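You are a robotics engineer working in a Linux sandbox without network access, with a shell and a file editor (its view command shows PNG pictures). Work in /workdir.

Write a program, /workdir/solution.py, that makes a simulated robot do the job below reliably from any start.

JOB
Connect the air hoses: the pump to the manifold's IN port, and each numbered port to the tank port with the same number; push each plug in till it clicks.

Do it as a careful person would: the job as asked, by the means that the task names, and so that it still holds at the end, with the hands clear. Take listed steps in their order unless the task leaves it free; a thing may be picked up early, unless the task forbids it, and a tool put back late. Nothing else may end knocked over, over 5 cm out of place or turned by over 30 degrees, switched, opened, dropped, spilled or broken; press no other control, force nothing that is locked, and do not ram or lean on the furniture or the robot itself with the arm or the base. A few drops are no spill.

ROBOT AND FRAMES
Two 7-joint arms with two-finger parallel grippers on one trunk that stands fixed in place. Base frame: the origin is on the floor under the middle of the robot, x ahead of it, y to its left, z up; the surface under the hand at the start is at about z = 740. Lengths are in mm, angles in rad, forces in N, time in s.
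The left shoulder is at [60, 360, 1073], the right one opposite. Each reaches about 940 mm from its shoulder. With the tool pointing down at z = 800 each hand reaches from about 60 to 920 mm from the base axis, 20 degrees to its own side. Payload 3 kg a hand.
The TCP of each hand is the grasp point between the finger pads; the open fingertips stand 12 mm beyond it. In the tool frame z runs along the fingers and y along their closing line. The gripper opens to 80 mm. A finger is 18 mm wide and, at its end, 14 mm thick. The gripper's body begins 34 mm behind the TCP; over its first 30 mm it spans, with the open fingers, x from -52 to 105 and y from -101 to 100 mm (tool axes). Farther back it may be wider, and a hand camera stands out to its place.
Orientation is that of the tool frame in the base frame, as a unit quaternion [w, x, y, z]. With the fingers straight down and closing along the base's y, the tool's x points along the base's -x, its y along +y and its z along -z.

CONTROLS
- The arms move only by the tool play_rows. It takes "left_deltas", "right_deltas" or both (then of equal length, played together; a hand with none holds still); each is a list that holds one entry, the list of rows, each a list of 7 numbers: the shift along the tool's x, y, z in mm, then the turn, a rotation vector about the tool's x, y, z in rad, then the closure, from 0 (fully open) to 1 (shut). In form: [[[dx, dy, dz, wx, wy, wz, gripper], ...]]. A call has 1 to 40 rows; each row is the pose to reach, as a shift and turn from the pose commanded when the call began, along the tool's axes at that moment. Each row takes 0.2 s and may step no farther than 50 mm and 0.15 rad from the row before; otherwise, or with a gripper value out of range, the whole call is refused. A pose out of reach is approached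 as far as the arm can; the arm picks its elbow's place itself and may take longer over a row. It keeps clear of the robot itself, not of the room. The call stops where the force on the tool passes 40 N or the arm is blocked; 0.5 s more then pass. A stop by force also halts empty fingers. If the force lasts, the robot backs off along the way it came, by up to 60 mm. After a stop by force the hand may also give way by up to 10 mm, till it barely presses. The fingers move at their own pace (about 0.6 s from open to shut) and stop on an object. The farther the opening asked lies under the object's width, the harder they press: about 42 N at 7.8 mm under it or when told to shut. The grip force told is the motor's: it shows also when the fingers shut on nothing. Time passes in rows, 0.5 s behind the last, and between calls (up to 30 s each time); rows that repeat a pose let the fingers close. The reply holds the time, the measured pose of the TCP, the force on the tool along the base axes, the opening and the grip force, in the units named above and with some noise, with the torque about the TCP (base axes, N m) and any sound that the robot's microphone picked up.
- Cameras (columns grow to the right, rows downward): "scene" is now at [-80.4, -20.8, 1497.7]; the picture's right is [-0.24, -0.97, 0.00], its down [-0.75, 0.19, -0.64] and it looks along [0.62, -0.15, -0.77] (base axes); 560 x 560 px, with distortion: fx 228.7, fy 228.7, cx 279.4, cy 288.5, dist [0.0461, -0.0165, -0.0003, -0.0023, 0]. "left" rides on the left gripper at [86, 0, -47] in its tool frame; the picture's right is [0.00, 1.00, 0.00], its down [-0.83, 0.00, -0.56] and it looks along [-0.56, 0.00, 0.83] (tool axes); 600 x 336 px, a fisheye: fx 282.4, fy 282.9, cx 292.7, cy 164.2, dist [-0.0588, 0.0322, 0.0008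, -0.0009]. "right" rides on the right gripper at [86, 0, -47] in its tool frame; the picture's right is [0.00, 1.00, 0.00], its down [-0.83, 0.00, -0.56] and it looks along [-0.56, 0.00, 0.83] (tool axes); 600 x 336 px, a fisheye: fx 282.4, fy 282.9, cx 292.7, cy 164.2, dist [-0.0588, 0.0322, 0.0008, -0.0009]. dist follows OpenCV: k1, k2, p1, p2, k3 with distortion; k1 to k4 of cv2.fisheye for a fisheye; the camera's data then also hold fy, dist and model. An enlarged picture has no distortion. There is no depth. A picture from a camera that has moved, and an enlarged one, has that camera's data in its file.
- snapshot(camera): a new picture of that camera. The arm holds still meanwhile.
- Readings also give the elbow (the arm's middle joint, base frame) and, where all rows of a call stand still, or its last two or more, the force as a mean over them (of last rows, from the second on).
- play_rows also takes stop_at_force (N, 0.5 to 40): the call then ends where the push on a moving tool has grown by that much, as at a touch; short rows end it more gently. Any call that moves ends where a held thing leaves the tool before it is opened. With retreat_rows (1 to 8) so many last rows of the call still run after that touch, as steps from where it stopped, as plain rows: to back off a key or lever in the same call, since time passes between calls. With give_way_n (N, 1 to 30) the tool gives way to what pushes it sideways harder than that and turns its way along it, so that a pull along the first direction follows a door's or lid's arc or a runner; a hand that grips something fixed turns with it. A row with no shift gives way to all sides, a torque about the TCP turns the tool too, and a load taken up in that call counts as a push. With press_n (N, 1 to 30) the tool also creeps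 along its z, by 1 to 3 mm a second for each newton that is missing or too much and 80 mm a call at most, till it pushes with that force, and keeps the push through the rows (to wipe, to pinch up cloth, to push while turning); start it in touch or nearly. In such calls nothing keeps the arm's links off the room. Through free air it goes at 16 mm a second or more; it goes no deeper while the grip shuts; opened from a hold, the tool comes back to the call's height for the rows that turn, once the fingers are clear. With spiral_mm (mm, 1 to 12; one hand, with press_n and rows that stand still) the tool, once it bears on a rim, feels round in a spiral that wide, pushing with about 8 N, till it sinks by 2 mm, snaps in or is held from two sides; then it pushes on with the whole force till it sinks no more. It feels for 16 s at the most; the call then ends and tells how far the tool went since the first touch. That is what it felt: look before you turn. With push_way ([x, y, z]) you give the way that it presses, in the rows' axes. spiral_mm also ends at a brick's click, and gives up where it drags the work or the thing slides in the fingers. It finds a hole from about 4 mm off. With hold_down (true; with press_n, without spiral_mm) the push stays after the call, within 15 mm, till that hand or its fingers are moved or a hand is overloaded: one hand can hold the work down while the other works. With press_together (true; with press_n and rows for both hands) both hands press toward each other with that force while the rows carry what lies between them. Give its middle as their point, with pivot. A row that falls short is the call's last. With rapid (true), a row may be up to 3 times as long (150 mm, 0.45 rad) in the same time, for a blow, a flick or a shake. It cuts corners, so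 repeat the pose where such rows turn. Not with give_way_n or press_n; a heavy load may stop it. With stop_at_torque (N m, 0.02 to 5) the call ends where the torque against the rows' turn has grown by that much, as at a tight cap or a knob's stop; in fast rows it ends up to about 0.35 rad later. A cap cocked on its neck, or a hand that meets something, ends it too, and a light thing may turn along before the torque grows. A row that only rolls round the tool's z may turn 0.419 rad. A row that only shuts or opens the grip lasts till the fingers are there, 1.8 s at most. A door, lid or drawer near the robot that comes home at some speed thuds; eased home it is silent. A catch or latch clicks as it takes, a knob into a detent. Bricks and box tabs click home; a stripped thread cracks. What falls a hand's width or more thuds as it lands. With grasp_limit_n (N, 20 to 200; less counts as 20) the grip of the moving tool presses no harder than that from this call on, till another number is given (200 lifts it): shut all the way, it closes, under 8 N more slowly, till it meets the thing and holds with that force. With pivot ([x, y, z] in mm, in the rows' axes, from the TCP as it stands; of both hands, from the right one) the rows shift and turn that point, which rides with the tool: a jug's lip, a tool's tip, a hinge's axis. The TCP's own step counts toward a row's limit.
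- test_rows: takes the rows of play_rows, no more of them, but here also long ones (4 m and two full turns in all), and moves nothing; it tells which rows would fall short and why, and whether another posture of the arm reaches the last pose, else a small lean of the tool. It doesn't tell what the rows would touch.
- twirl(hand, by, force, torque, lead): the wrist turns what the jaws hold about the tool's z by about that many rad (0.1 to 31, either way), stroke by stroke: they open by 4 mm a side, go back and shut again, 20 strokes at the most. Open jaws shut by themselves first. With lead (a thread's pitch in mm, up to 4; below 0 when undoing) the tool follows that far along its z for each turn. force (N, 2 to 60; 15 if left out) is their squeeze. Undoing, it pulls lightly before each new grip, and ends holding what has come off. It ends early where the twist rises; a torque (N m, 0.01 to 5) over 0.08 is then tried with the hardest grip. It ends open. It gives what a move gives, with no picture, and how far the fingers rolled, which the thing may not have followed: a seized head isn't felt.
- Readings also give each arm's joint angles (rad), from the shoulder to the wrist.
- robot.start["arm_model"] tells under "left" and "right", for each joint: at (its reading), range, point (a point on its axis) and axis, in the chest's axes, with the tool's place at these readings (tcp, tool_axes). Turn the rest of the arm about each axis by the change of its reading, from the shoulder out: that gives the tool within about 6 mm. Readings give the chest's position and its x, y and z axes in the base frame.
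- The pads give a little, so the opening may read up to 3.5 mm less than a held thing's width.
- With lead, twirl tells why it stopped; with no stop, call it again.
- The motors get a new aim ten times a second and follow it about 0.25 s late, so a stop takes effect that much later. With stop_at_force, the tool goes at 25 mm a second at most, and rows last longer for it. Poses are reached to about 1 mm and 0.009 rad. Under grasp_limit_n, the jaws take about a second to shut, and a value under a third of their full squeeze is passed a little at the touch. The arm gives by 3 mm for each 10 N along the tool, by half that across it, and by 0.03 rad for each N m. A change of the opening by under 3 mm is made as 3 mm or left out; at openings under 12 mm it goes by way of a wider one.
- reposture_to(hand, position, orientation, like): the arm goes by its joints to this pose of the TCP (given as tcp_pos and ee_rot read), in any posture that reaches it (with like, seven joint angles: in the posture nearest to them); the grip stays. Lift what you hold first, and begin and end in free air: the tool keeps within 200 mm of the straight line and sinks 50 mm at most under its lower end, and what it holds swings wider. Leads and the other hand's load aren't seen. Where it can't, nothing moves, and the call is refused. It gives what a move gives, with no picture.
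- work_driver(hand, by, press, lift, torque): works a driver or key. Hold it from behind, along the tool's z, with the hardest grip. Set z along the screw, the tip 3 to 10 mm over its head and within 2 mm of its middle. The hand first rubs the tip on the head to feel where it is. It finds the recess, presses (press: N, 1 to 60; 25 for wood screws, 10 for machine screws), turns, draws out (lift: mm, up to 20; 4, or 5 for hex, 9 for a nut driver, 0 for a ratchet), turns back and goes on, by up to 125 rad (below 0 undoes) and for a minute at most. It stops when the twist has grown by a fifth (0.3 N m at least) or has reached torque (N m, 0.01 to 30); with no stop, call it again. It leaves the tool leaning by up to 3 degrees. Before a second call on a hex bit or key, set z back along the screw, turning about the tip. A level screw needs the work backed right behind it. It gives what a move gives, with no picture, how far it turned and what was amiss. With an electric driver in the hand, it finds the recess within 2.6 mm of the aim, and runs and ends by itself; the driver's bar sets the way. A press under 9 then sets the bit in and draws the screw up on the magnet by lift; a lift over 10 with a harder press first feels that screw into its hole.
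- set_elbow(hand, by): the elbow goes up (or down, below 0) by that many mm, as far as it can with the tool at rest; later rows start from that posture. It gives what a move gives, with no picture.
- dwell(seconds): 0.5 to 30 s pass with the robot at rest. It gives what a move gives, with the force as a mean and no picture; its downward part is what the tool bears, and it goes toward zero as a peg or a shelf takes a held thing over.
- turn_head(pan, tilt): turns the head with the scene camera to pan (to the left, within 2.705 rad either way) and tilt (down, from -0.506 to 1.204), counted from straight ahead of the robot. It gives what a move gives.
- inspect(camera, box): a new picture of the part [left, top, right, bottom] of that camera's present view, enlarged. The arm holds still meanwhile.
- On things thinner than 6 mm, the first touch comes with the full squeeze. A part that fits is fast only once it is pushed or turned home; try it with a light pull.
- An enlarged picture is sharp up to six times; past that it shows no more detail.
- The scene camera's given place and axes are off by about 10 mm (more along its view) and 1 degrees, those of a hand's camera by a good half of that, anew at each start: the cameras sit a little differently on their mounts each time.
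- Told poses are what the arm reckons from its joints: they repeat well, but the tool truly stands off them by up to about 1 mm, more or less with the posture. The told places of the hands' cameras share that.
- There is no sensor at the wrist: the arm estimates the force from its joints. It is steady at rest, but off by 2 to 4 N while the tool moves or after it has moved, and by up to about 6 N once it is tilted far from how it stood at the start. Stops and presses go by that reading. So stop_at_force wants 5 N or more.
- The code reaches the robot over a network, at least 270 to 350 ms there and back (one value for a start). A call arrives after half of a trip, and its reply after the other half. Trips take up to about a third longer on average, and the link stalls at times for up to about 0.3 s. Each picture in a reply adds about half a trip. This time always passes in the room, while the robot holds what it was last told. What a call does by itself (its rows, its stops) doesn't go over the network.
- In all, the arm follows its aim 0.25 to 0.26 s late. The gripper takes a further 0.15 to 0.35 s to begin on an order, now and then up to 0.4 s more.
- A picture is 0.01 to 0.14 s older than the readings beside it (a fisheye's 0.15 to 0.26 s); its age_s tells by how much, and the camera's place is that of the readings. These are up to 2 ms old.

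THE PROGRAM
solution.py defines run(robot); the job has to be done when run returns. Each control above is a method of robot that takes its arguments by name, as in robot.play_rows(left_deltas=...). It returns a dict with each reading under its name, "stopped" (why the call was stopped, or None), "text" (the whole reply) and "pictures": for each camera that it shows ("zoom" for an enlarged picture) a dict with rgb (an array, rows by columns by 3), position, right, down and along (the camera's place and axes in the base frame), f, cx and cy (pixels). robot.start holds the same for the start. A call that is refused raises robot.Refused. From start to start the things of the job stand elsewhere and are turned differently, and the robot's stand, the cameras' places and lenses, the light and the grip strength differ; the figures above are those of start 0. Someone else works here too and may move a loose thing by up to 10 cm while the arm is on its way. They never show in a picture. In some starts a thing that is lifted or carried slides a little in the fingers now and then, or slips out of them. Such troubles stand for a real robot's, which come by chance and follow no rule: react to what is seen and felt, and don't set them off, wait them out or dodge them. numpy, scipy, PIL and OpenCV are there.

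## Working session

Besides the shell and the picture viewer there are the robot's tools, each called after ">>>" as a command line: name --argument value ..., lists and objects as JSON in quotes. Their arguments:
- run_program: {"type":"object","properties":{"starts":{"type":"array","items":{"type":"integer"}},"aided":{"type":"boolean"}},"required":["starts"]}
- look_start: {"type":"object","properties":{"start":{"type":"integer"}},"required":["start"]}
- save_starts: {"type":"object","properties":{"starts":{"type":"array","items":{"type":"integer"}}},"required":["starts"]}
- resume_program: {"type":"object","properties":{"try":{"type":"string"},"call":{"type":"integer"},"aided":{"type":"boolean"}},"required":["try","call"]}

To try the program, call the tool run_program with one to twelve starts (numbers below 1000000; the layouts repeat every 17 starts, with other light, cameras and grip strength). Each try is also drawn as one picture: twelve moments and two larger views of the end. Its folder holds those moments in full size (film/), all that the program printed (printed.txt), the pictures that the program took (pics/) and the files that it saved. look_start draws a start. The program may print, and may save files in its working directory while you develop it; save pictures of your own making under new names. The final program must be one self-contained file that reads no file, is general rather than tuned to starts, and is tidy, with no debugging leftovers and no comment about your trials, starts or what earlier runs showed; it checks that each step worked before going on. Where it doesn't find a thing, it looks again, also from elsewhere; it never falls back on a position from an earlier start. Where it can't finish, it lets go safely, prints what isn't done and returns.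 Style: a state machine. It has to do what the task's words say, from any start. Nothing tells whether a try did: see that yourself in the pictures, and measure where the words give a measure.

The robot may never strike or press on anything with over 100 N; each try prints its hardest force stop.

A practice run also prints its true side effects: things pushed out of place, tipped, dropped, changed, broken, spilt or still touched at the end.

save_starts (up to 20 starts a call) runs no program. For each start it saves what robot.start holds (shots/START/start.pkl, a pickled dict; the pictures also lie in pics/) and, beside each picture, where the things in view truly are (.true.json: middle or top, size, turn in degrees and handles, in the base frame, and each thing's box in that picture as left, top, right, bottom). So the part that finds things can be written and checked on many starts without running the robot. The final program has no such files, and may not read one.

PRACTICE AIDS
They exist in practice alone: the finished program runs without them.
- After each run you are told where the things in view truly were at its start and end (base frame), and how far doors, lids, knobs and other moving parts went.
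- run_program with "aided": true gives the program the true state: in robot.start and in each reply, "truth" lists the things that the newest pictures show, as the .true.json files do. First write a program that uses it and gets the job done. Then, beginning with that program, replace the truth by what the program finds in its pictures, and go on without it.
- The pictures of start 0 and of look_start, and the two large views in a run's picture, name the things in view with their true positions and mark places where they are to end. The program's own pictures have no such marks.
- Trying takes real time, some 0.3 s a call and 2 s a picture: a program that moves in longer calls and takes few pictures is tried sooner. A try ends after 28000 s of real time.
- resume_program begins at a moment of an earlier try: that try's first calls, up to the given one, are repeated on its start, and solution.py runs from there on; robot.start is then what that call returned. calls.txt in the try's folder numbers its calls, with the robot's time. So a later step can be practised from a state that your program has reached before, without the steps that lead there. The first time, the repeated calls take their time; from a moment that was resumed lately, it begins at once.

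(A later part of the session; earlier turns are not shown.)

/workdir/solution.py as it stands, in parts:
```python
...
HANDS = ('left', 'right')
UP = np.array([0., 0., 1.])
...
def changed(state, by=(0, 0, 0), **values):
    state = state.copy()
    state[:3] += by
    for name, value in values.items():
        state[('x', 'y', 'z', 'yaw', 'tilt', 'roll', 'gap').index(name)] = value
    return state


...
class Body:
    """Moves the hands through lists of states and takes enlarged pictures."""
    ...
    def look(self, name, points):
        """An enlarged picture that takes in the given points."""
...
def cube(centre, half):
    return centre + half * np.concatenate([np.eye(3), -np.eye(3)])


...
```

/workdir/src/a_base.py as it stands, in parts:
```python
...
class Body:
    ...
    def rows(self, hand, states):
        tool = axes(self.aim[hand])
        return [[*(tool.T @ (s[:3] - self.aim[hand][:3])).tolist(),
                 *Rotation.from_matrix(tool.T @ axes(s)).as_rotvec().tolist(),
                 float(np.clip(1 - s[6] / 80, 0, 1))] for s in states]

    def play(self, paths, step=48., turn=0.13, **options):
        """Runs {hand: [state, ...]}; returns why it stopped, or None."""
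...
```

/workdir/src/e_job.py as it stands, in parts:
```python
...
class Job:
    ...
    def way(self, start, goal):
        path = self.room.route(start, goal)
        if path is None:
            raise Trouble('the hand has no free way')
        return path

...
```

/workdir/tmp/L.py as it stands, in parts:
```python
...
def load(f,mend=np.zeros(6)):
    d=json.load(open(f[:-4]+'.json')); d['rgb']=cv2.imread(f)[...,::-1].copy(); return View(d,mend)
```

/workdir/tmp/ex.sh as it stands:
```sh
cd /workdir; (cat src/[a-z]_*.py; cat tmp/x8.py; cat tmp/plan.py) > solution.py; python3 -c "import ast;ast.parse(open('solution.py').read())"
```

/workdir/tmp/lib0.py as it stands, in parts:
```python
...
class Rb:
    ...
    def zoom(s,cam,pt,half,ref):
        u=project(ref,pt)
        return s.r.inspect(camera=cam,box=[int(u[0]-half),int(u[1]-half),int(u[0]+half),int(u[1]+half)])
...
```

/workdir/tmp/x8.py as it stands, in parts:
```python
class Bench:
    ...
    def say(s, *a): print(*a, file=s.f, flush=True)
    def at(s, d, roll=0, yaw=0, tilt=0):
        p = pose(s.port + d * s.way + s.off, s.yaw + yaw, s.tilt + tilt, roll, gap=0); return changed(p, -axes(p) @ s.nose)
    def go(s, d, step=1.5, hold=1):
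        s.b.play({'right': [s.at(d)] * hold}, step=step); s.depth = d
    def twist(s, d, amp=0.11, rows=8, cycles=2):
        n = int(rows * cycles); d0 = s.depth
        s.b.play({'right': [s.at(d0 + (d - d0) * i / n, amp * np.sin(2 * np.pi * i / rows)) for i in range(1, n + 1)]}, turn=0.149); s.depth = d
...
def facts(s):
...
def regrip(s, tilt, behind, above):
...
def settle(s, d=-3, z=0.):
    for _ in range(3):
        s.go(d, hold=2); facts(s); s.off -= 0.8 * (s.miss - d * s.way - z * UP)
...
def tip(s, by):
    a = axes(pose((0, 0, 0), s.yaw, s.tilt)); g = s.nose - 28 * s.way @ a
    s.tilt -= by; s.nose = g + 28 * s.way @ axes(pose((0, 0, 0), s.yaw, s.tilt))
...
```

```bash
cd /workdir; grep -B5 -A21 '>> push 183' runs/047_start39/log.txt | cut -c1-190;  grep -B5 -A12 '>> push 244' runs/047_start39/log.txt | cut -c1-190; grep -B5 -A16 '>> push 317' runs/047_start39/log.txt | cut -c1-190; sed -n '/>> free_plug 405/,+12p' runs/047_start39/log.txt | cut -c1-200
```

```text
>> pick 159 321.7
>> sight_port 171 344.9
   hold [ 1.5 -0.3 -0.8] nose [ 32.4  -0.7 -10.1] 11.8 true-model [-0.2  0.4  0.7] 90 [-0.3  0.6  0.2  2.2  0.  -0.3 -0.2]
>> line_up 176 353.8
   pitch 0.34 true 0 [0.1 0.5 0.2]
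>> push 183 363.8 right tank -42.0
      6.0 0.57 0.8 [ 4.2 -0.1 -0.2] [-4.7  1.1 -2. ] [[769.0, -453.0, -91.0]] [90] [-0.1 -0.2] 
      7.3 0.57 0.93 [ 5.5 -0.2 -0.4] [-5.4  0.4 -1.4] [[769.0, -453.0, -91.0]] [93] [-0.1 -0.2] 
      8.52 0.57 0.91 [ 6.7 -0.3 -0.2] [-6.1  0.6 -1. ] [[769.0, -453.0, -91.0]] [93] [-0.1 -0.2] 
      9.66 0.57 0.88 [ 7.6 -0.5 -0.2] [-8.9  3.3  1.3] [[769.0, -453.0, -91.0]] [93] [-0.1 -0.2] 
      10.73 0.56 0.8 [ 8.4 -0.4 -0.1] [-8.2  2.9 -1. ] [[769.0, -453.0, -91.0]] [93] [-0.2 -0.2] 
      11.74 0.56 1.01 [ 9.5 -0.9 -0.5] [-7.8 -1.9 -2.1] [[770.0, -454.0, -90.0]] [93] [-0.2 -0.2] 
      12.68 0.56 1.03 [10.  -1.2 -0.3] [-6.2 -1.6 -3.2] [[770.0, -454.0, -90.0]] [93] [-0.2 -0.2] 
      13.56 0.55 0.93 [10.9 -1.3 -0.1] [-8.  -0.8 -0.3] [[770.0, -454.0, -90.0]] [93] [-0.2 -0.2] 
      14.39 0.55 0.82 [12.  -1.1 -0.1] [-6.5  0.6  0.4] [[770.0, -454.0, -90.0]] [93] [-0.2 -0.2] 
      15.19 0.54 0.87 [12.8 -1.3 -0.3] [-9.  -0.8 -2.9] [[771.0, -454.0, -90.0]] [93] [-0.3 -0.2] 
      15.99 0.54 0.87 [14.2 -1.5 -0.2] [-6.1 -1.2 -1.8] [[771.0, -454.0, -90.0]] [93] [-0.3 -0.2] 
      16.79 0.54 0.57 [15.1 -1.6  0.2] [-3.4 -2.5 -2. ] [[772.0, -454.0, -89.0]] [93] [-0.3 -0.2] 
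      17.59 0.54 0.06 [16.2 -1.5  0.5] [-6.8 -1.1  0.3] [[772.0, -454.0, -89.0]] [93] [-0.3 -0.2] 
      18.39 0.54 -0.38 [16.9 -0.8  0.4] [-8.5  0.   0.8] [[773.0, -453.0, -90.0]] [94] [-0.3 -0.2] 
      19.19 0.54 -0.69 [17.6 -1.1  0.2] [-7.7  0.1  3.1] [[774.0, -453.0, -90.0]] [95] [-0.3 -0.2] 
      19.99 0.54 -0.78 [18.7 -0.5 -0.1] [-8.4 -0.8  4.6] [[775.0, -453.0, -90.0]] [95] [-0.4 -0.2] 
      20.79 0.54 -0.81 [19.8 -0.9 -0.2] [-6.4  0.3  1.4] [[776.0, -453.0, -90.0]] [95] [-0.4 -0.2] 
      21.59 0.54 -0.97 [20.5 -0.3  0. ] [-7.3 -1.   0. ] [[777.0, -453.0, -90.0]] [95] [-0.4 -0.2] 
      22.39 0.54 -1.13 [21.1 -0.5  0. ] [-5.7  0.1  0. ] [[778.0, -453.0, -90.0]] [95] [-0.4 -0.2] 
      23.19 0.54 -1.43 [22.2 -0.3  0.2] [-4.4 -0.5  2.1] [[778.0, -453.0, -90.0]] [95] [-0.4 -0.2] 
!! Trouble('the plug did not click') [ 712.4 -494.4  796.9   -0.     0.5   -0.    11.5] [-4.4 -0.5  2.1] [-0.4  0.7  0.2  2.  -0.4 -0.2  0.1]
>> pick 221 501.5
>> sight_port 233 524.4
   hold [ 0.7 -0.4 -0.5] nose [ 31.5  -1.4 -10. ] 11.8 true-model [-0.5  0.7  0.7] 90 [-0.3  0.6  0.2  2.2  0.  -0.3 -0.2]
>> line_up 238 532.4
   pitch 0.0 true 0 [-0.3  0.1  0.4]
>> push 244 541.4 right tank -42.0
      6.0 0.58 0.66 [ 4.2 -0.4 -0.3] [-4.7 -0.6 -2.9] [[777.0, -453.0, -91.0]] [90] [-0.1 -0.2] 
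      7.3 0.58 0.71 [ 5.3 -0.2 -0.3] [-4.3  1.2 -3. ] [[777.0, -453.0, -91.0]] [91] [-0.1 -0.2] 
      8.52 0.57 0.87 [ 6.3 -0.1 -0.5] [-5.9  0.9 -1.2] [[777.0, -453.0, -91.0]] [92] [-0.1 -0.2] 
      9.66 0.57 0.78 [ 7.7 -0.5 -0.1] [-4.3  0.3 -2.7] [[777.0, -453.0, -91.0]] [91] [-0.1 -0.2] 
      10.73 0.56 0.97 [ 8.3 -0.2 -0.5] [-4.3 -1.7 -1.7] [[777.0, -453.0, -91.0]] [92] [-0.1 -0.2] 
      11.74 0.56 0.9 [ 9.3 -0.4 -0.1] [-7.  -2.  -1.5] [[778.0, -453.0, -91.0]] [92] [-0.2 -0.2] 
      12.68 0.56 0.83 [10.  -0.4 -0.2] [-9.1 -1.  -0.6] [[778.0, -453.0, -91.0]] [92] [-0.2 -0.2] 
      13.56 0.55 1.14 [11.1 -0.7 -0.7] [-4.  -1.3 -2.9] [[778.0, -453.0, -91.0]] [92] [-0.2 -0.2] 
      14.39 0.55 0.96 [12.6 -1.3  0. ] [-4.7 -2.8 -4.7] [[778.0, -454.0, -90.0]] [92] [-0.2 -0.2] 
      15.19 0.54 0.5 [13.7 -1.4  0.4] [-6.5 -2.2 -2.4] [[779.0, -454.0, -90.0]] [91] [-0.2 -0.2] 
      15.99 0.54 0.27 [14.3 -1.3  0.1] [-5.3 -1.3 -2.9] [[779.0, -454.0, -90.0]] [93] [-0.3 -0.2] 
      16.79 0.54 -0.11 [15.5 -1.3  0.3] [-8.2 -1.  -0.6] [[780.0, -454.0, -90.0]] [93] [-0.3 -0.2] 
>> pick 293 702.2
>> sight_port 305 725.0
   hold [ 0.9 -0.7  0.6] nose [31.2 -2.  -8.2] 11.8 true-model [-0.7  0.6  0.6] 90 [-0.3  0.6  0.1  2.2 -0.  -0.3 -0.1]
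>> line_up 310 732.8
   pitch 0.0 true 0 [0.1 0.2 0.5]
>> push 317 742.9 right tank -42.0
      6.0 0.58 0.35 [ 4.5 -0.5  0.2] [-5.2  3.7 -1.1] [[785.0, -454.0, -93.0]] [88] [-0.1 -0.2] 
      7.3 0.58 0.36 [ 5.5 -0.8 -0.2] [-5.7 -0.2 -1.9] [[785.0, -454.0, -93.0]] [89] [-0.2 -0.2] 
      8.52 0.57 0.36 [ 6.5 -0.7 -0.3] [-5.4  0.9 -1.3] [[785.0, -454.0, -93.0]] [89] [-0.2 -0.2] 
      9.66 0.57 0.58 [ 7.4 -0.7 -0.6] [-7.4 -0.5 -2.6] [[785.0, -454.0, -92.0]] [89] [-0.2 -0.2] 
      10.73 0.56 0.61 [ 8.4 -0.9 -0.3] [-5.6 -1.3 -2.1] [[785.0, -454.0, -92.0]] [89] [-0.2 -0.2] 
      11.74 0.56 0.78 [ 9.4 -1.6 -0.5] [-6.3  1.6  0.5] [[786.0, -454.0, -92.0]] [89] [-0.2 -0.2] 
      12.68 0.56 0.83 [10.4 -2.  -0.3] [-7.2 -1.1 -2. ] [[786.0, -454.0, -92.0]] [88] [-0.2 -0.2] 
      13.56 0.55 0.88 [10.9 -1.8 -0.3] [-8.1 -1.3 -1. ] [[786.0, -454.0, -91.0]] [88] [-0.2 -0.2] 
      14.39 0.55 0.81 [11.8 -2.  -0.1] [-8.1 -0.8 -2.4] [[786.0, -454.0, -91.0]] [88] [-0.2 -0.1] 
      15.19 0.54 0.46 [13.4 -2.1  0.3] [-5.3 -2.  -3.3] [[787.0, -454.0, -91.0]] [89] [-0.3 -0.1] 
      15.99 0.54 0.27 [14.4 -2.1  0.1] [-5.5 -2.1 -2.6] [[788.0, -454.0, -91.0]] [90] [-0.3 -0.1] 
      16.79 0.54 0.43 [15.4 -2.2 -0.4] [-5.5 -2.6 -2.7] [[788.0, -454.0, -91.0]] [91] [-0.3 -0.1] 
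      17.59 0.54 0.73 [15.9 -1.9 -0.6] [-4.9 -2.6 -3.3] [[789.0, -454.0, -91.0]] [91] [-0.3 -0.2] 
      18.39 0.54 0.75 [17.  -1.6 -0.2] [-4.  -2.5 -4.6] [[790.0, -453.0, -91.0]] [91] [-0.3 -0.1] 
      19.19 0.54 0.98 [17.7 -1.7 -0.5] [-5.8 -3.1 -4. ] [[790.0, -453.0, -91.0]] [91] [-0.3 -0.1] heard: snap
>> release 332 804.2
>> free_plug 405 929.1
   carry 6.0 {'right': (137, 76, 95)} {'right': (133, 40, 109)}
>> survey 412 940.6
hoses 7 [[(275, -269, -90), (276, 270, 88)], [(330, -269, -91), (332, 270, 90)], [(384, -269, -91), (387, 269, 90)]] mate (136, 180, 88)
>> pick 416 945.2
>> free_plug 416 945.2
   carry 6.0 {'right': (135, 28, 83)} {'right': (117, -4, 109)}
>> survey 423 962.0
hoses 7 [[(275, -269, -90), (276, 270, 88)], [(330, -269, -91), (332, 270, 90)], [(384, -269, -91), (387, 269, 90)]] mate (171, 138, 108)
>> pick 427 966.7
>> sight_port 439 989.6
   hold [ 1.5 -0.5 -2.3] nose [ 31.8  -1.  -10.8] 11.5 true-model [1.  1.1 2.1] 94 [ 0.4  0.6 -0.2  2.2 -0.  -0.3  0.3]
>> line_up 444 998.4
```

```bash
cd /workdir; sed -n '176,186p' runs/047_start39/calls.txt; cat >> tmp/x8.py <<'EOF'
def tw(s, d, tilt, bias=0.):
    d0, t0 = s.depth, s.tilt; rows = []
    for i in range(1, 17):
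        tip(s, (t0 - tilt) / 16); rows.append(s.at(d0 + (d - d0) * i / 16, bias + 0.11 * np.sin(np.pi * i / 4)))
    s.b.play({'right': rows}); s.depth = d
def trial4(s, name, t0, t1, behind=31, above=3, drop=8, pre=0., z=-0.2, zgain=0.7, most=6, stop=7.2, feed=1.1, calls=6, bias=0.):
    settle(s, z=0.4); rel, d0, tilt = facts(s); s.go(4); out = []
    for d in (6, 7.3):
        tw(s, d, s.tilt); rel, _, tilt = facts(s); s.off[2] -= 0.7 * (s.miss[2] + 0.2)
    if behind: regrip(s, t0, behind, above); s.off += s.b.now['right'][:3] * 0
    z0 = s.off[2]; s.off[2] -= pre
    for k in range(16):
        t = np.interp(k + 1, (0, calls), (t0, t1)); s.off[2] += drop * (t - s.tilt)
        tw(s, s.depth + (feed if k or not behind else 2.5), t, bias); rel, d, tilt = facts(s); s.off[2] -= zgain * (s.miss[2] - z); F = s.r['right_wrist_force']
        out.append('%.0f/%.0f/%.1f(%d,z%.1f,o%.1f,F%.0f,%.0f)' % (rel, (d - d0) @ s.way[:2], s.miss[0], tilt - 90, s.miss[2], s.off[2] - z0, -F[0], F[2]))
        if 'snap' in s.b.heard or rel >= stop or (d - d0) @ s.way[:2] >= most: break
    s.say(name, ' '.join(out), s.b.heard)
    if 'snap' in s.b.heard: raise SystemExit
    for k in range(10):
        if facts(s)[0] < -1: break
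        s.twist(s.depth - 3, cycles=1); facts(s); s.off[2] -= 0.7 * s.miss[2]
    rel, d, tilt = facts(s); shift = np.r_[d - d0, 0]; s.say('   out', rel, shift, tilt)
    s.port = s.port + shift; s.depth -= shift @ s.way
EOF
cat > tmp/plan.py <<'EOF'
NOSE_T = (32.4, 0, -9.9)
HINT = np.array([0, 42.])
def plan(s):
    trial4(s, 'B', 0.70, 0.57, pre=0.5)
    trial4(s, 'C', 0.6, 0.57, pre=0.7, z=-0.7)
    trial4(s, 'B2', 0.70, 0.57, pre=0.5, behind=29, above=1, stop=20)
EOF
bash tmp/ex.sh
```

```text
176 354.7 s inspect
177 356.7 s play_rows
178 357.0 s inspect
179 358.3 s play_rows
180 359.5 s play_rows
181 360.8 s play_rows
182 362.0 s play_rows
183 363.8 s play_rows
184 368.0 s play_rows
185 372.1 s play_rows
186 376.1 s play_rows
```

>>> resume_program --try "047_start39" --call 182 --aided true

```text
start 39: the program ran to its end; ended at 583 s after 86 calls; force stops 0; side effects: air hose b is still touched; picture: runs/048_start39/film.png
truly, at the start (base frame, mm): green air hose middle [678.0, -127.0, 748.0]; hose plug middle [682.0, 142.0, 751.0], turned -165.0 degrees; hose plug middle [674.0, -396.0, 752.0], turned -33.0 degrees; green air hose middle [638.0, -226.0, 748.0]; hose plug middle [642.0, 43.0, 751.0], turned -165.0 degrees; hose plug middle [634.0, -496.0, 752.0], turned -33.0 degrees; green air hose middle [602.0, -126.0, 748.0]; hose plug middle [606.0, 143.0, 751.0], turned -165.0 degrees; hose plug middle [598.0, -395.0, 751.0], turned -10.0 degrees; green air hose middle [562.0, -225.0, 748.0]; hose plug middle [566.0, 44.0, 751.0], turned -157.0 degrees; hose plug middle [559.0, -495.0, 751.0], turned -10.0 degrees; green air hose middle [526.0, -125.0, 748.0]; hose plug middle [530.0, 144.0, 751.0], turned -156.0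 degrees; hose plug middle [522.0, -394.0, 751.0], turned -10.0 degrees; green and red twin tank middle [776.0, 97.0, 822.0], turned -91.0 degrees
truly, at the end (base frame, mm): green air hose middle [631.0, -64.0, 763.0]; hose plug middle [722.0, 140.0, 787.0], turned 84.0 degrees; hose plug middle [717.0, -267.0, 787.0], turned 103.0 degrees; green air hose middle [556.0, -311.0, 757.0]; hose plug middle [528.0, -47.0, 752.0], turned -175.0 degrees; hose plug middle [668.0, -504.0, 786.0], turned 82.0 degrees; green air hose middle [449.0, -220.0, 743.0]; hose plug middle [453.0, 49.0, 747.0], turned -134.0 degrees; hose plug middle [446.0, -490.0, 747.0], turned -3.0 degrees; green air hose middle [394.0, -219.0, 743.0]; hose plug middle [397.0, 50.0, 747.0], turned -178.0 degrees; hose plug middle [391.0, -488.0, 747.0], turned -3.0 degrees; green air hose middle [340.0, -218.0, 743.0]; hose plug middle [342.0, 51.0, 747.0], turned -168.0 degrees; hose plug middle [336.0, -488.0, 747.0], turned -4.0 degrees; blue and yellow twin tank middle [743.0, -469.0, 822.0], turned -100.0 degrees
```

```bash
cd /workdir; cut -c1-620 runs/048_start39/log.txt | head -40
```

```text
begin -3 [-3.  0.  0.] F [ 0.2 -1.8 -0.6] [769, -453, -91] [699, -495, 788, 90] [-0.1 -0.3] 
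open 5.9 [ 6.   0.1 -0.3] F [-0.1 -1.2  1. ] [769, -453, -91] [707, -494, 787, 91] [-0.1 -0.2] 
placed 5.9 [5.9 0.3 0.5] F [ 0.3 -0.2 -1. ] [769, -453, -91] [707, -494, 787, 91] [-0.1 -0.4] 
shut 11.8 [-0.3  0.2  0.2] 5.9 [ 5.9 -0.   0.3] F [ 0.3 -1.1 -1. ] [769, -453, -91] [707, -494, 786, 91] [-0.1 -0.4] 
B 5/0/6.3(1,z0.6,o-1.2,F8,3) 5/0/7.4(5,z-1.1,o-0.7,F8,0) 5/1/8.1(4,z-0.9,o-0.4,F7,2) 5/1/8.6(3,z-0.6,o-0.3,F11,1) 6/1/9.7(3,z-0.4,o-0.3,F10,1) 8/1/11.2(2,z-0.1,o-0.6,F10,1) 
   out -1.6244393268938921 [-10.  -4.   0.] 93
open 8.0 [8.9 0.2 0.2] F [ 0.6 -0.5 -1.7] [764, -461, -95] [699, -498, 786, 92] [-0.4 -0.2] 
placed 8.0 [ 8.3 -0.8 -0.7] F [ 1.1  0.5 -0.1] [764, -461, -95] [699, -498, 786, 92] [-0.4 -0.3] 
shut 11.8 [-0.1 -0.8 -0.5] 8.0 [ 8.3 -0.9 -0.8] F [ 1.   0.2 -0.1] [764, -461, -95] [699, -499, 786, 92] [-0.4 -0.3] 
C 3/4/8.6(3,z-1.0,o-0.5,F7,0) 4/4/9.3(3,z-1.4,o-0.1,F8,1) 6/4/10.1(3,z-1.5,o0.4,F6,-2) 5/5/10.9(3,z-1.5,o0.9,F8,-0) 6/5/12.5(3,z-1.3,o1.3,F9,-2) 6/6/13.7(3,z-1.3,o1.6,F6,-3) 
   out -1.1605761068824876 [-9. -6.  0.] 89
open 7.2 [ 7.8 -1.3 -0. ] F [ 0.7 -0.4 -0.7] [755, -468, -95] [689, -504, 787, 90] [-0.7 -0.3] 
placed 7.2 [ 7.   0.3 -0.6] F [ 0.6 -0.3 -0.4] [755, -468, -95] [689, -504, 787, 90] [-0.6 -0.5] 
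shut 11.8 [-0.7 -0.6  0.5] 7.2 [ 7.2 -1.7 -0.3] F [ 0.5 -2.8 -0.6] [755, -468, -95] [689, -505, 787, 90] [-0.6 -0.5] 
B2 3/4/7.7(0,z0.2,o-0.9,F6,4) 4/4/8.7(0,z-0.2,o-1.1,F6,2) 4/4/9.8(2,z-1.2,o-0.6,F6,2) 5/4/10.3(1,z-1.2,o-0.1,F8,2) 5/4/11.1(1,z-1.2,o0.5,F8,-2) 6/5/12.9(1,z-1.0,o0.8,F8,-0) 6/7/14.6(2,z-1.0,o1.4,F3,-1) 
   out -1.7980875045608258 [-8. -4.  0.] 88
```

```bash
cd /workdir; python3 - <<'EOF'
import json,glob
for f in sorted(glob.glob('shots/*/pics/000_scene.true.json'), key=lambda f:int(f.split('/')[1])):
    T=json.load(open(f)); T=T if isinstance(T,list) else T.get('things',T)
    tanks=sorted(t['centre'][1] for t in T if 'tank' in t['name']); x=[t['centre'][0] for t in T if 'tank' in t['name']]
    o=[(t['name'][:22],[int(v) for v in t['centre']],[int(v) for v in t.get('size',[])]) for t in T if not any(k in t['name'] for k in ('hose','tank','mat','pump','manifold'))]
    print(f.split('/')[1],x[:1],tanks,[t['centre'][1] for t in T if 'pump' in t['name']],o)
EOF
```

```text
0 [784.0] [-450.0] [] []
1 [791.0] [85.0] [] []
2 [822.0] [95.0] [] []
3 [781.0] [91.0] [] []
4 [787.0] [-466.0] [] []
5 [776.0] [96.0] [] []
6 [] [] [] []
7 [789.0] [96.0] [] []
8 [768.0] [81.0] [] []
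9 [826.0] [88.0] [] []
10 [] [] [] [('teal t-shirt', [761, 229, 774], [])]
11 [] [] [] []
12 [] [] [] []
13 [772.0] [-455.0] [] []
14 [772.0] [-455.0] [] []
15 [772.0] [-455.0] [] []
16 [] [] [] []
```

```bash
cd /workdir; sed -n '/def carry/,/def letting_go/p' src/e_job.py; sed -n '/def spread/,/def carry/p' src/e_job.py; sed -n '359,367p' runs/047_start39/calls.txt; ls runs/047_start39/pics | grep png | awk -F_ '$1>=333 && $1<=372'
```

```text
    def carry(self, grips, goals, width=2 * BARREL):
        """Takes plugs, or a hose, from above and lays them down at their goals."""
        shut = 0 if width > 2 * HOSE_RADIUS else width - 2
        self.travel({hand: changed(grip, 20 * UP) for hand, grip in grips.items()})
        self.move({hand: [grip] for hand, grip in grips.items()}, step=5, stop_at_force=15)
        self.move({hand: [changed(grip, gap=shut)] for hand, grip in grips.items()})
        paths = {}
        for hand, grip in grips.items():
            self.check_hold(hand, width)
            height = grip[2] + self.room.ground(goals[hand]) - self.room.ground(grip) + 1.5
            down = changed(goals[hand], z=height, gap=shut)
            paths[hand] = self.way(changed(grip, gap=shut), changed(down, 8 * UP)) + self.letting_go(down)
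        self.move(paths, step=30)

    @staticmethod
    def letting_go(down):
    def spread(self):
        """Lays a hose in its lane, or rakes it forward where the hands have no room to take it."""
        room = self.room
        hose, lane = self.crowded()
        self.spreads += 1
        plugs = dict(zip(('right', 'left'), hose))
        grips = {hand: self.top_grip(hand, plug.handle, plug.yaw) for hand, plug in plugs.items()}
        if any(grip is None for grip in grips.values()):
            self.rake({hand: plug.course[min(20, len(plug.course) - 1)] for hand, plug in plugs.items()}, lane)
            return self.survey
        goals, shift = {}, (room.span[0] + 45 - room.side(grips['right'])) * (lane > room.mat_edge)
        for hand, plug in plugs.items():
            turn = wrap(room.yaw + (np.pi / 2 if hand == 'left' else -np.pi / 2) - plug.yaw)
            goals[hand] = pose(room.point(lane, room.side(grips[hand]) + shift, 0), grips[hand][3] + turn)
        self.carry(grips, goals)
        return self.survey

    def carry(self, grips, goals, width=2 * BARREL):
359 848.0 s inspect
360 848.6 s test_rows
361 849.0 s test_rows
362 849.3 s test_rows
363 851.8 s play_rows
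364 853.6 s play_rows
365 855.0 s play_rows
366 858.5 s play_rows
367 862.7 s play_rows
337_zoom.png
338_zoom.png
339_zoom.png
344_zoom.png
356_zoom.png
357_zoom.png
359_zoom.png
```

```bash
cd /workdir; python3 - <<'EOF'
from PIL import Image
import glob
ims=[Image.open(f'shots/{s}/pics/000_scene.png').convert('RGB').crop((130,150,430,300)).resize((510,255)) for s in range(17)]
o=Image.new('RGB',(1530,255*6))
for i,m in enumerate(ims): o.paste(m,(i%3*510,i//3*255))
o.save('tmp/v.png')
f=[x for x in sorted(glob.glob('runs/047_start39/pics/*zoom.png')) if 335<=int(x.split('/')[-1][:3])<=430]
print(f)
ims=[Image.open(x).convert('RGB').resize((500,500)) for x in f[:9]]
o=Image.new('RGB',(1500,1500))
for i,m in enumerate(ims): o.paste(m,(i%3*500,i//3*500))
o.save('tmp/v2.png')
EOF
```

```text
['runs/047_start39/pics/337_zoom.png', 'runs/047_start39/pics/338_zoom.png', 'runs/047_start39/pics/339_zoom.png', 'runs/047_start39/pics/344_zoom.png', 'runs/047_start39/pics/356_zoom.png', 'runs/047_start39/pics/357_zoom.png', 'runs/047_start39/pics/359_zoom.png', 'runs/047_start39/pics/385_zoom.png', 'runs/047_start39/pics/386_zoom.png', 'runs/047_start39/pics/387_zoom.png', 'runs/047_start39/pics/392_zoom.png', 'runs/047_start39/pics/402_zoom.png', 'runs/047_start39/pics/403_zoom.png', 'runs/047_start39/pics/404_zoom.png', 'runs/047_start39/pics/409_zoom.png', 'runs/047_start39/pics/419_zoom.png', 'runs/047_start39/pics/420_zoom.png', 'runs/047_start39/pics/421_zoom.png']
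```

View /workdir/tmp/v.png

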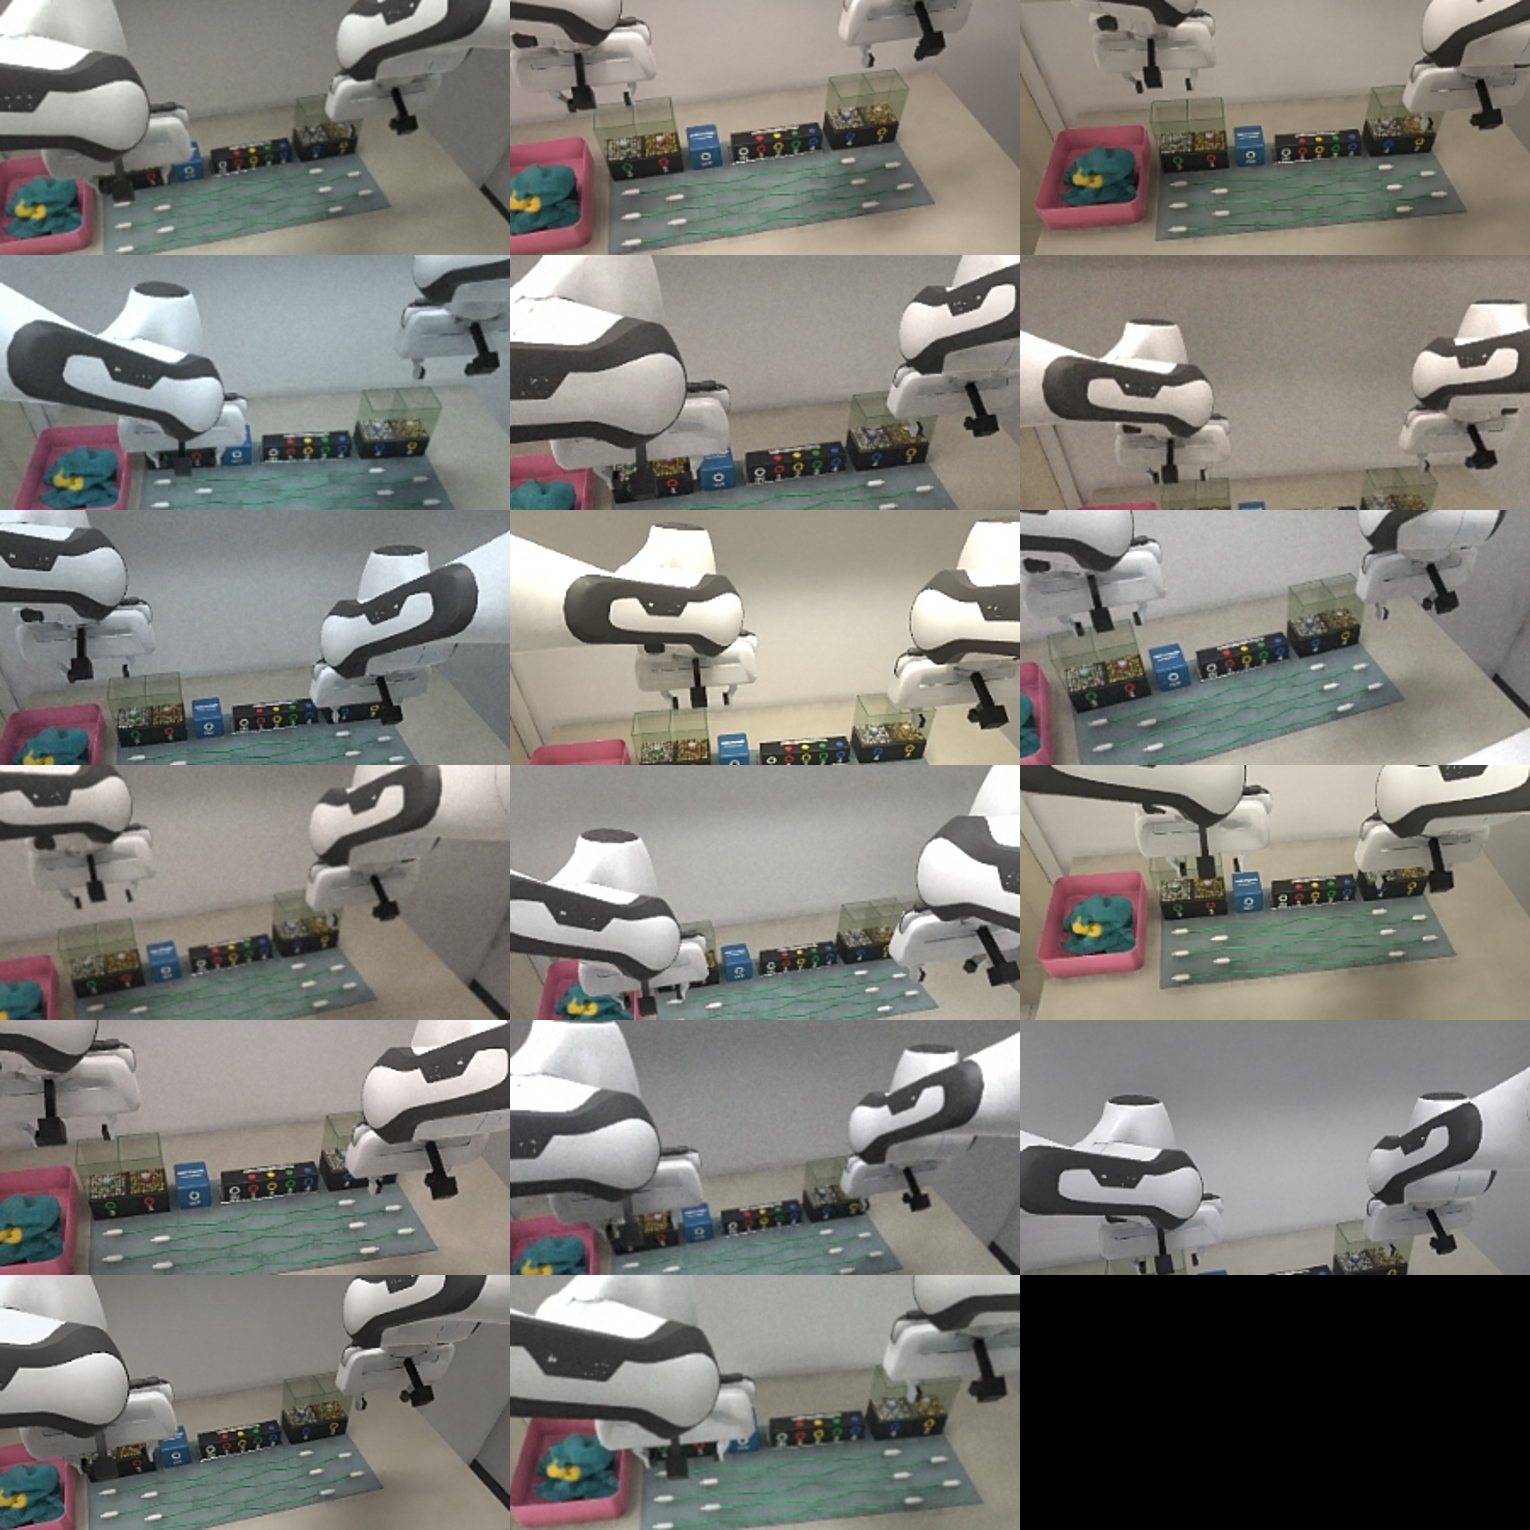

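View /workdir/tmp/v2.png

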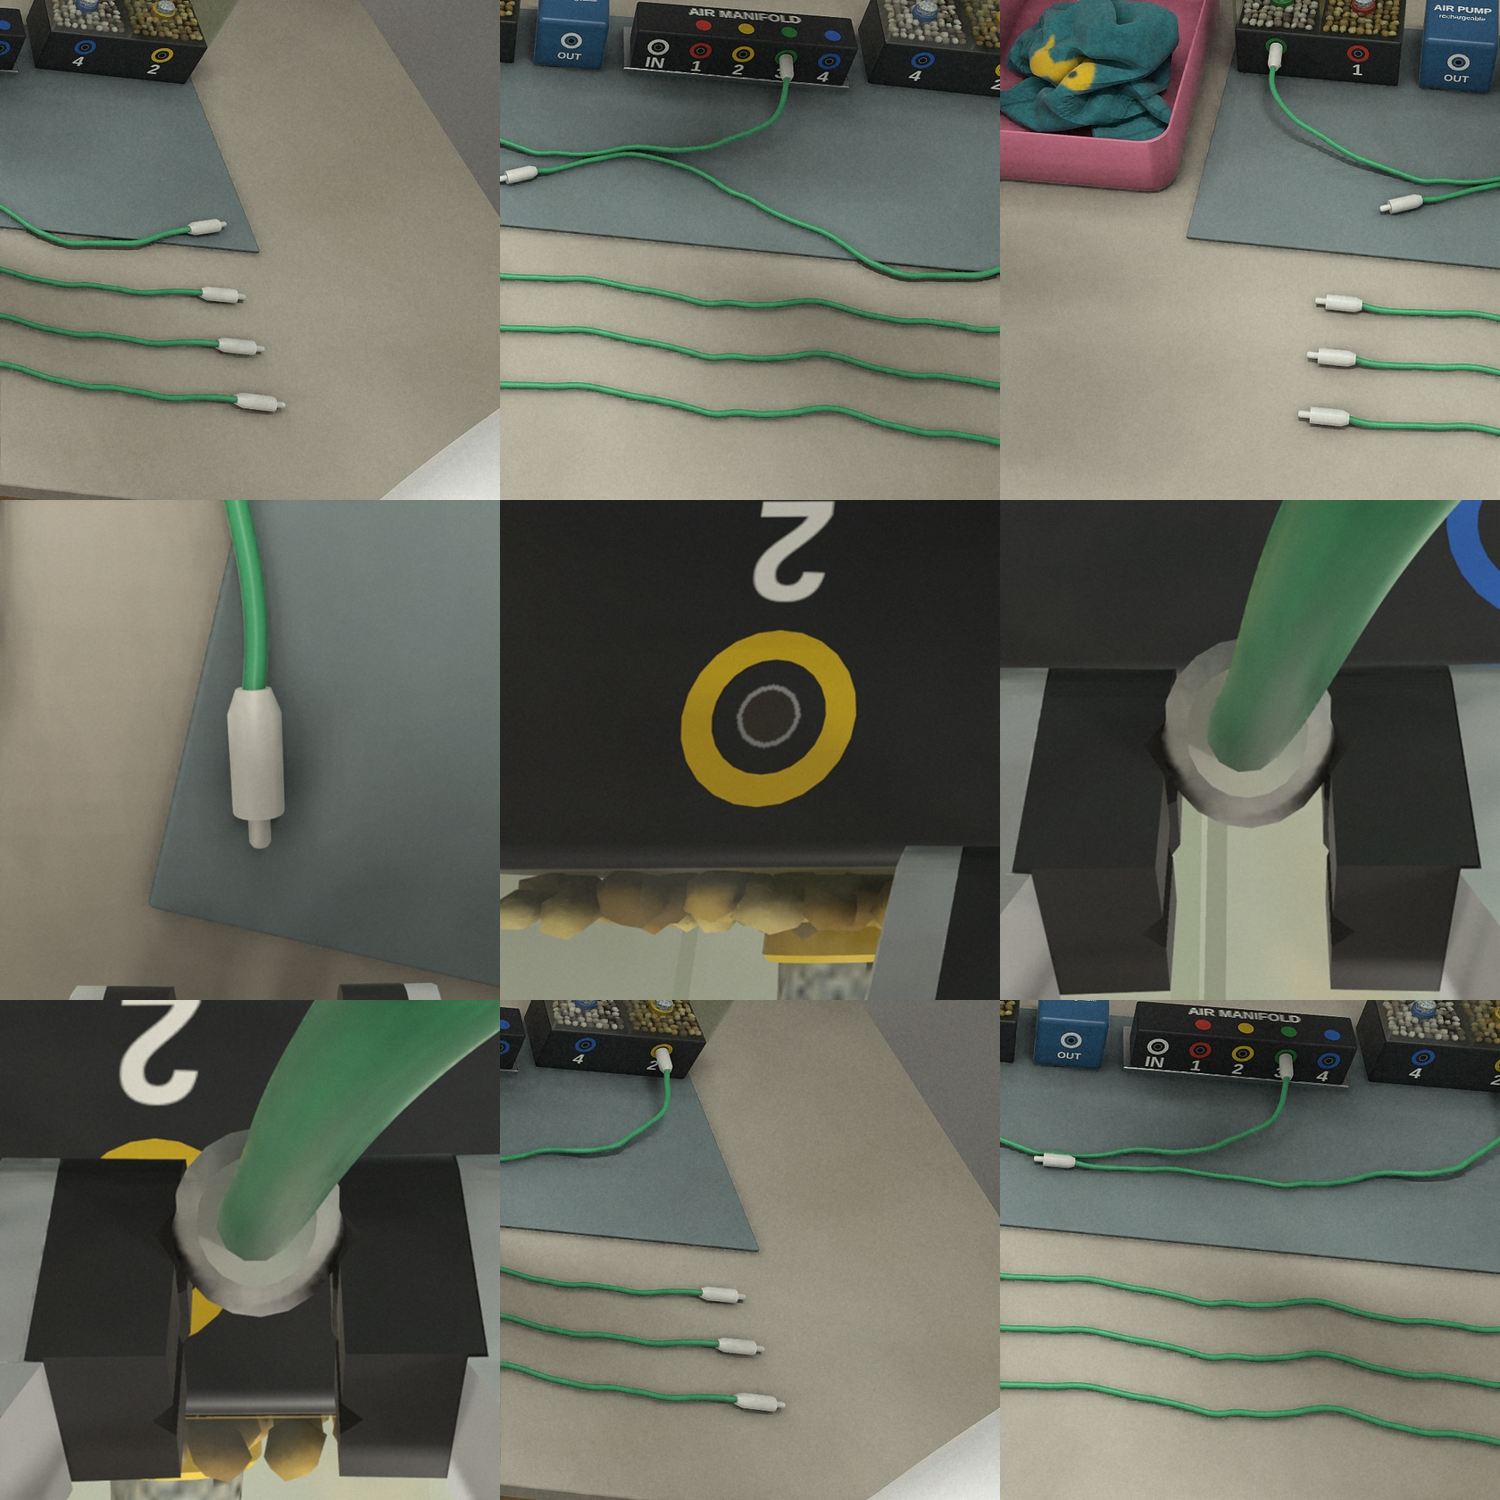

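```bash
cd /workdir; sed -n '342,351p' runs/047_start39/calls.txt; cat > tmp/x9.py <<'EOF'

def run(robot):
    st = robot.start
    st['pictures'] = {c: robot.snapshot(camera=c)['pictures'][c] for c in HANDS}
    if 'arm_model' not in st: st['arm_model'] = pickle.load(open('/workdir/shots/0/start.pkl', 'rb'))['arm_model']
    f = open('log.txt', 'w'); last = {}
    fn = robot.play_rows
    def g(**k):
        r = fn(**k); last.update(r); return r
    robot.play_rows = g
    b = Body(robot); top = b.now['right'].copy(); top[6] = 26
    say = lambda *a: print(*a, file=f, flush=True)
    say(top)
    for z, gap in ((758, 4), (756.3, 4), (758, 0), (756.3, 0), (756.3, 2.5), (755.5, 4)):
        at = changed(top, z=z)
        b.play({'right': [at]}, step=5, stop_at_force=15); F = last['right_wrist_force']; z1 = b.now['right'][2]
        b.play({'right': [changed(at, gap=gap)]}); g1 = b.now['right'][6], last['right_finger_force']
        why = b.play({'right': [changed(at, 67 * UP, gap=gap)] * 2}, step=30); g2 = b.now['right'][6], last['right_finger_force']
        b.look('right', cube(b.now['right'][:3], 25))
        say(z, gap, 'z', z1, F, g1, g2, why)
        b.play({'right': [changed(at, 12 * UP, gap=gap)]}, step=20); b.play({'right': [changed(at, 1.5 * UP, gap=gap)]}, step=4, stop_at_force=10)
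        b.play({'right': [changed(b.aim['right'], gap=26), top]}, step=10)
EOF
(cat src/[a-z]_*.py; cat tmp/x9.py) > solution.py
```

```text
342 820.9 s play_rows
343 821.3 s inspect
344 821.9 s test_rows
345 822.3 s test_rows
346 822.6 s test_rows
347 825.2 s play_rows
348 827.1 s play_rows
349 828.5 s play_rows
350 833.7 s play_rows
351 838.4 s play_rows
```

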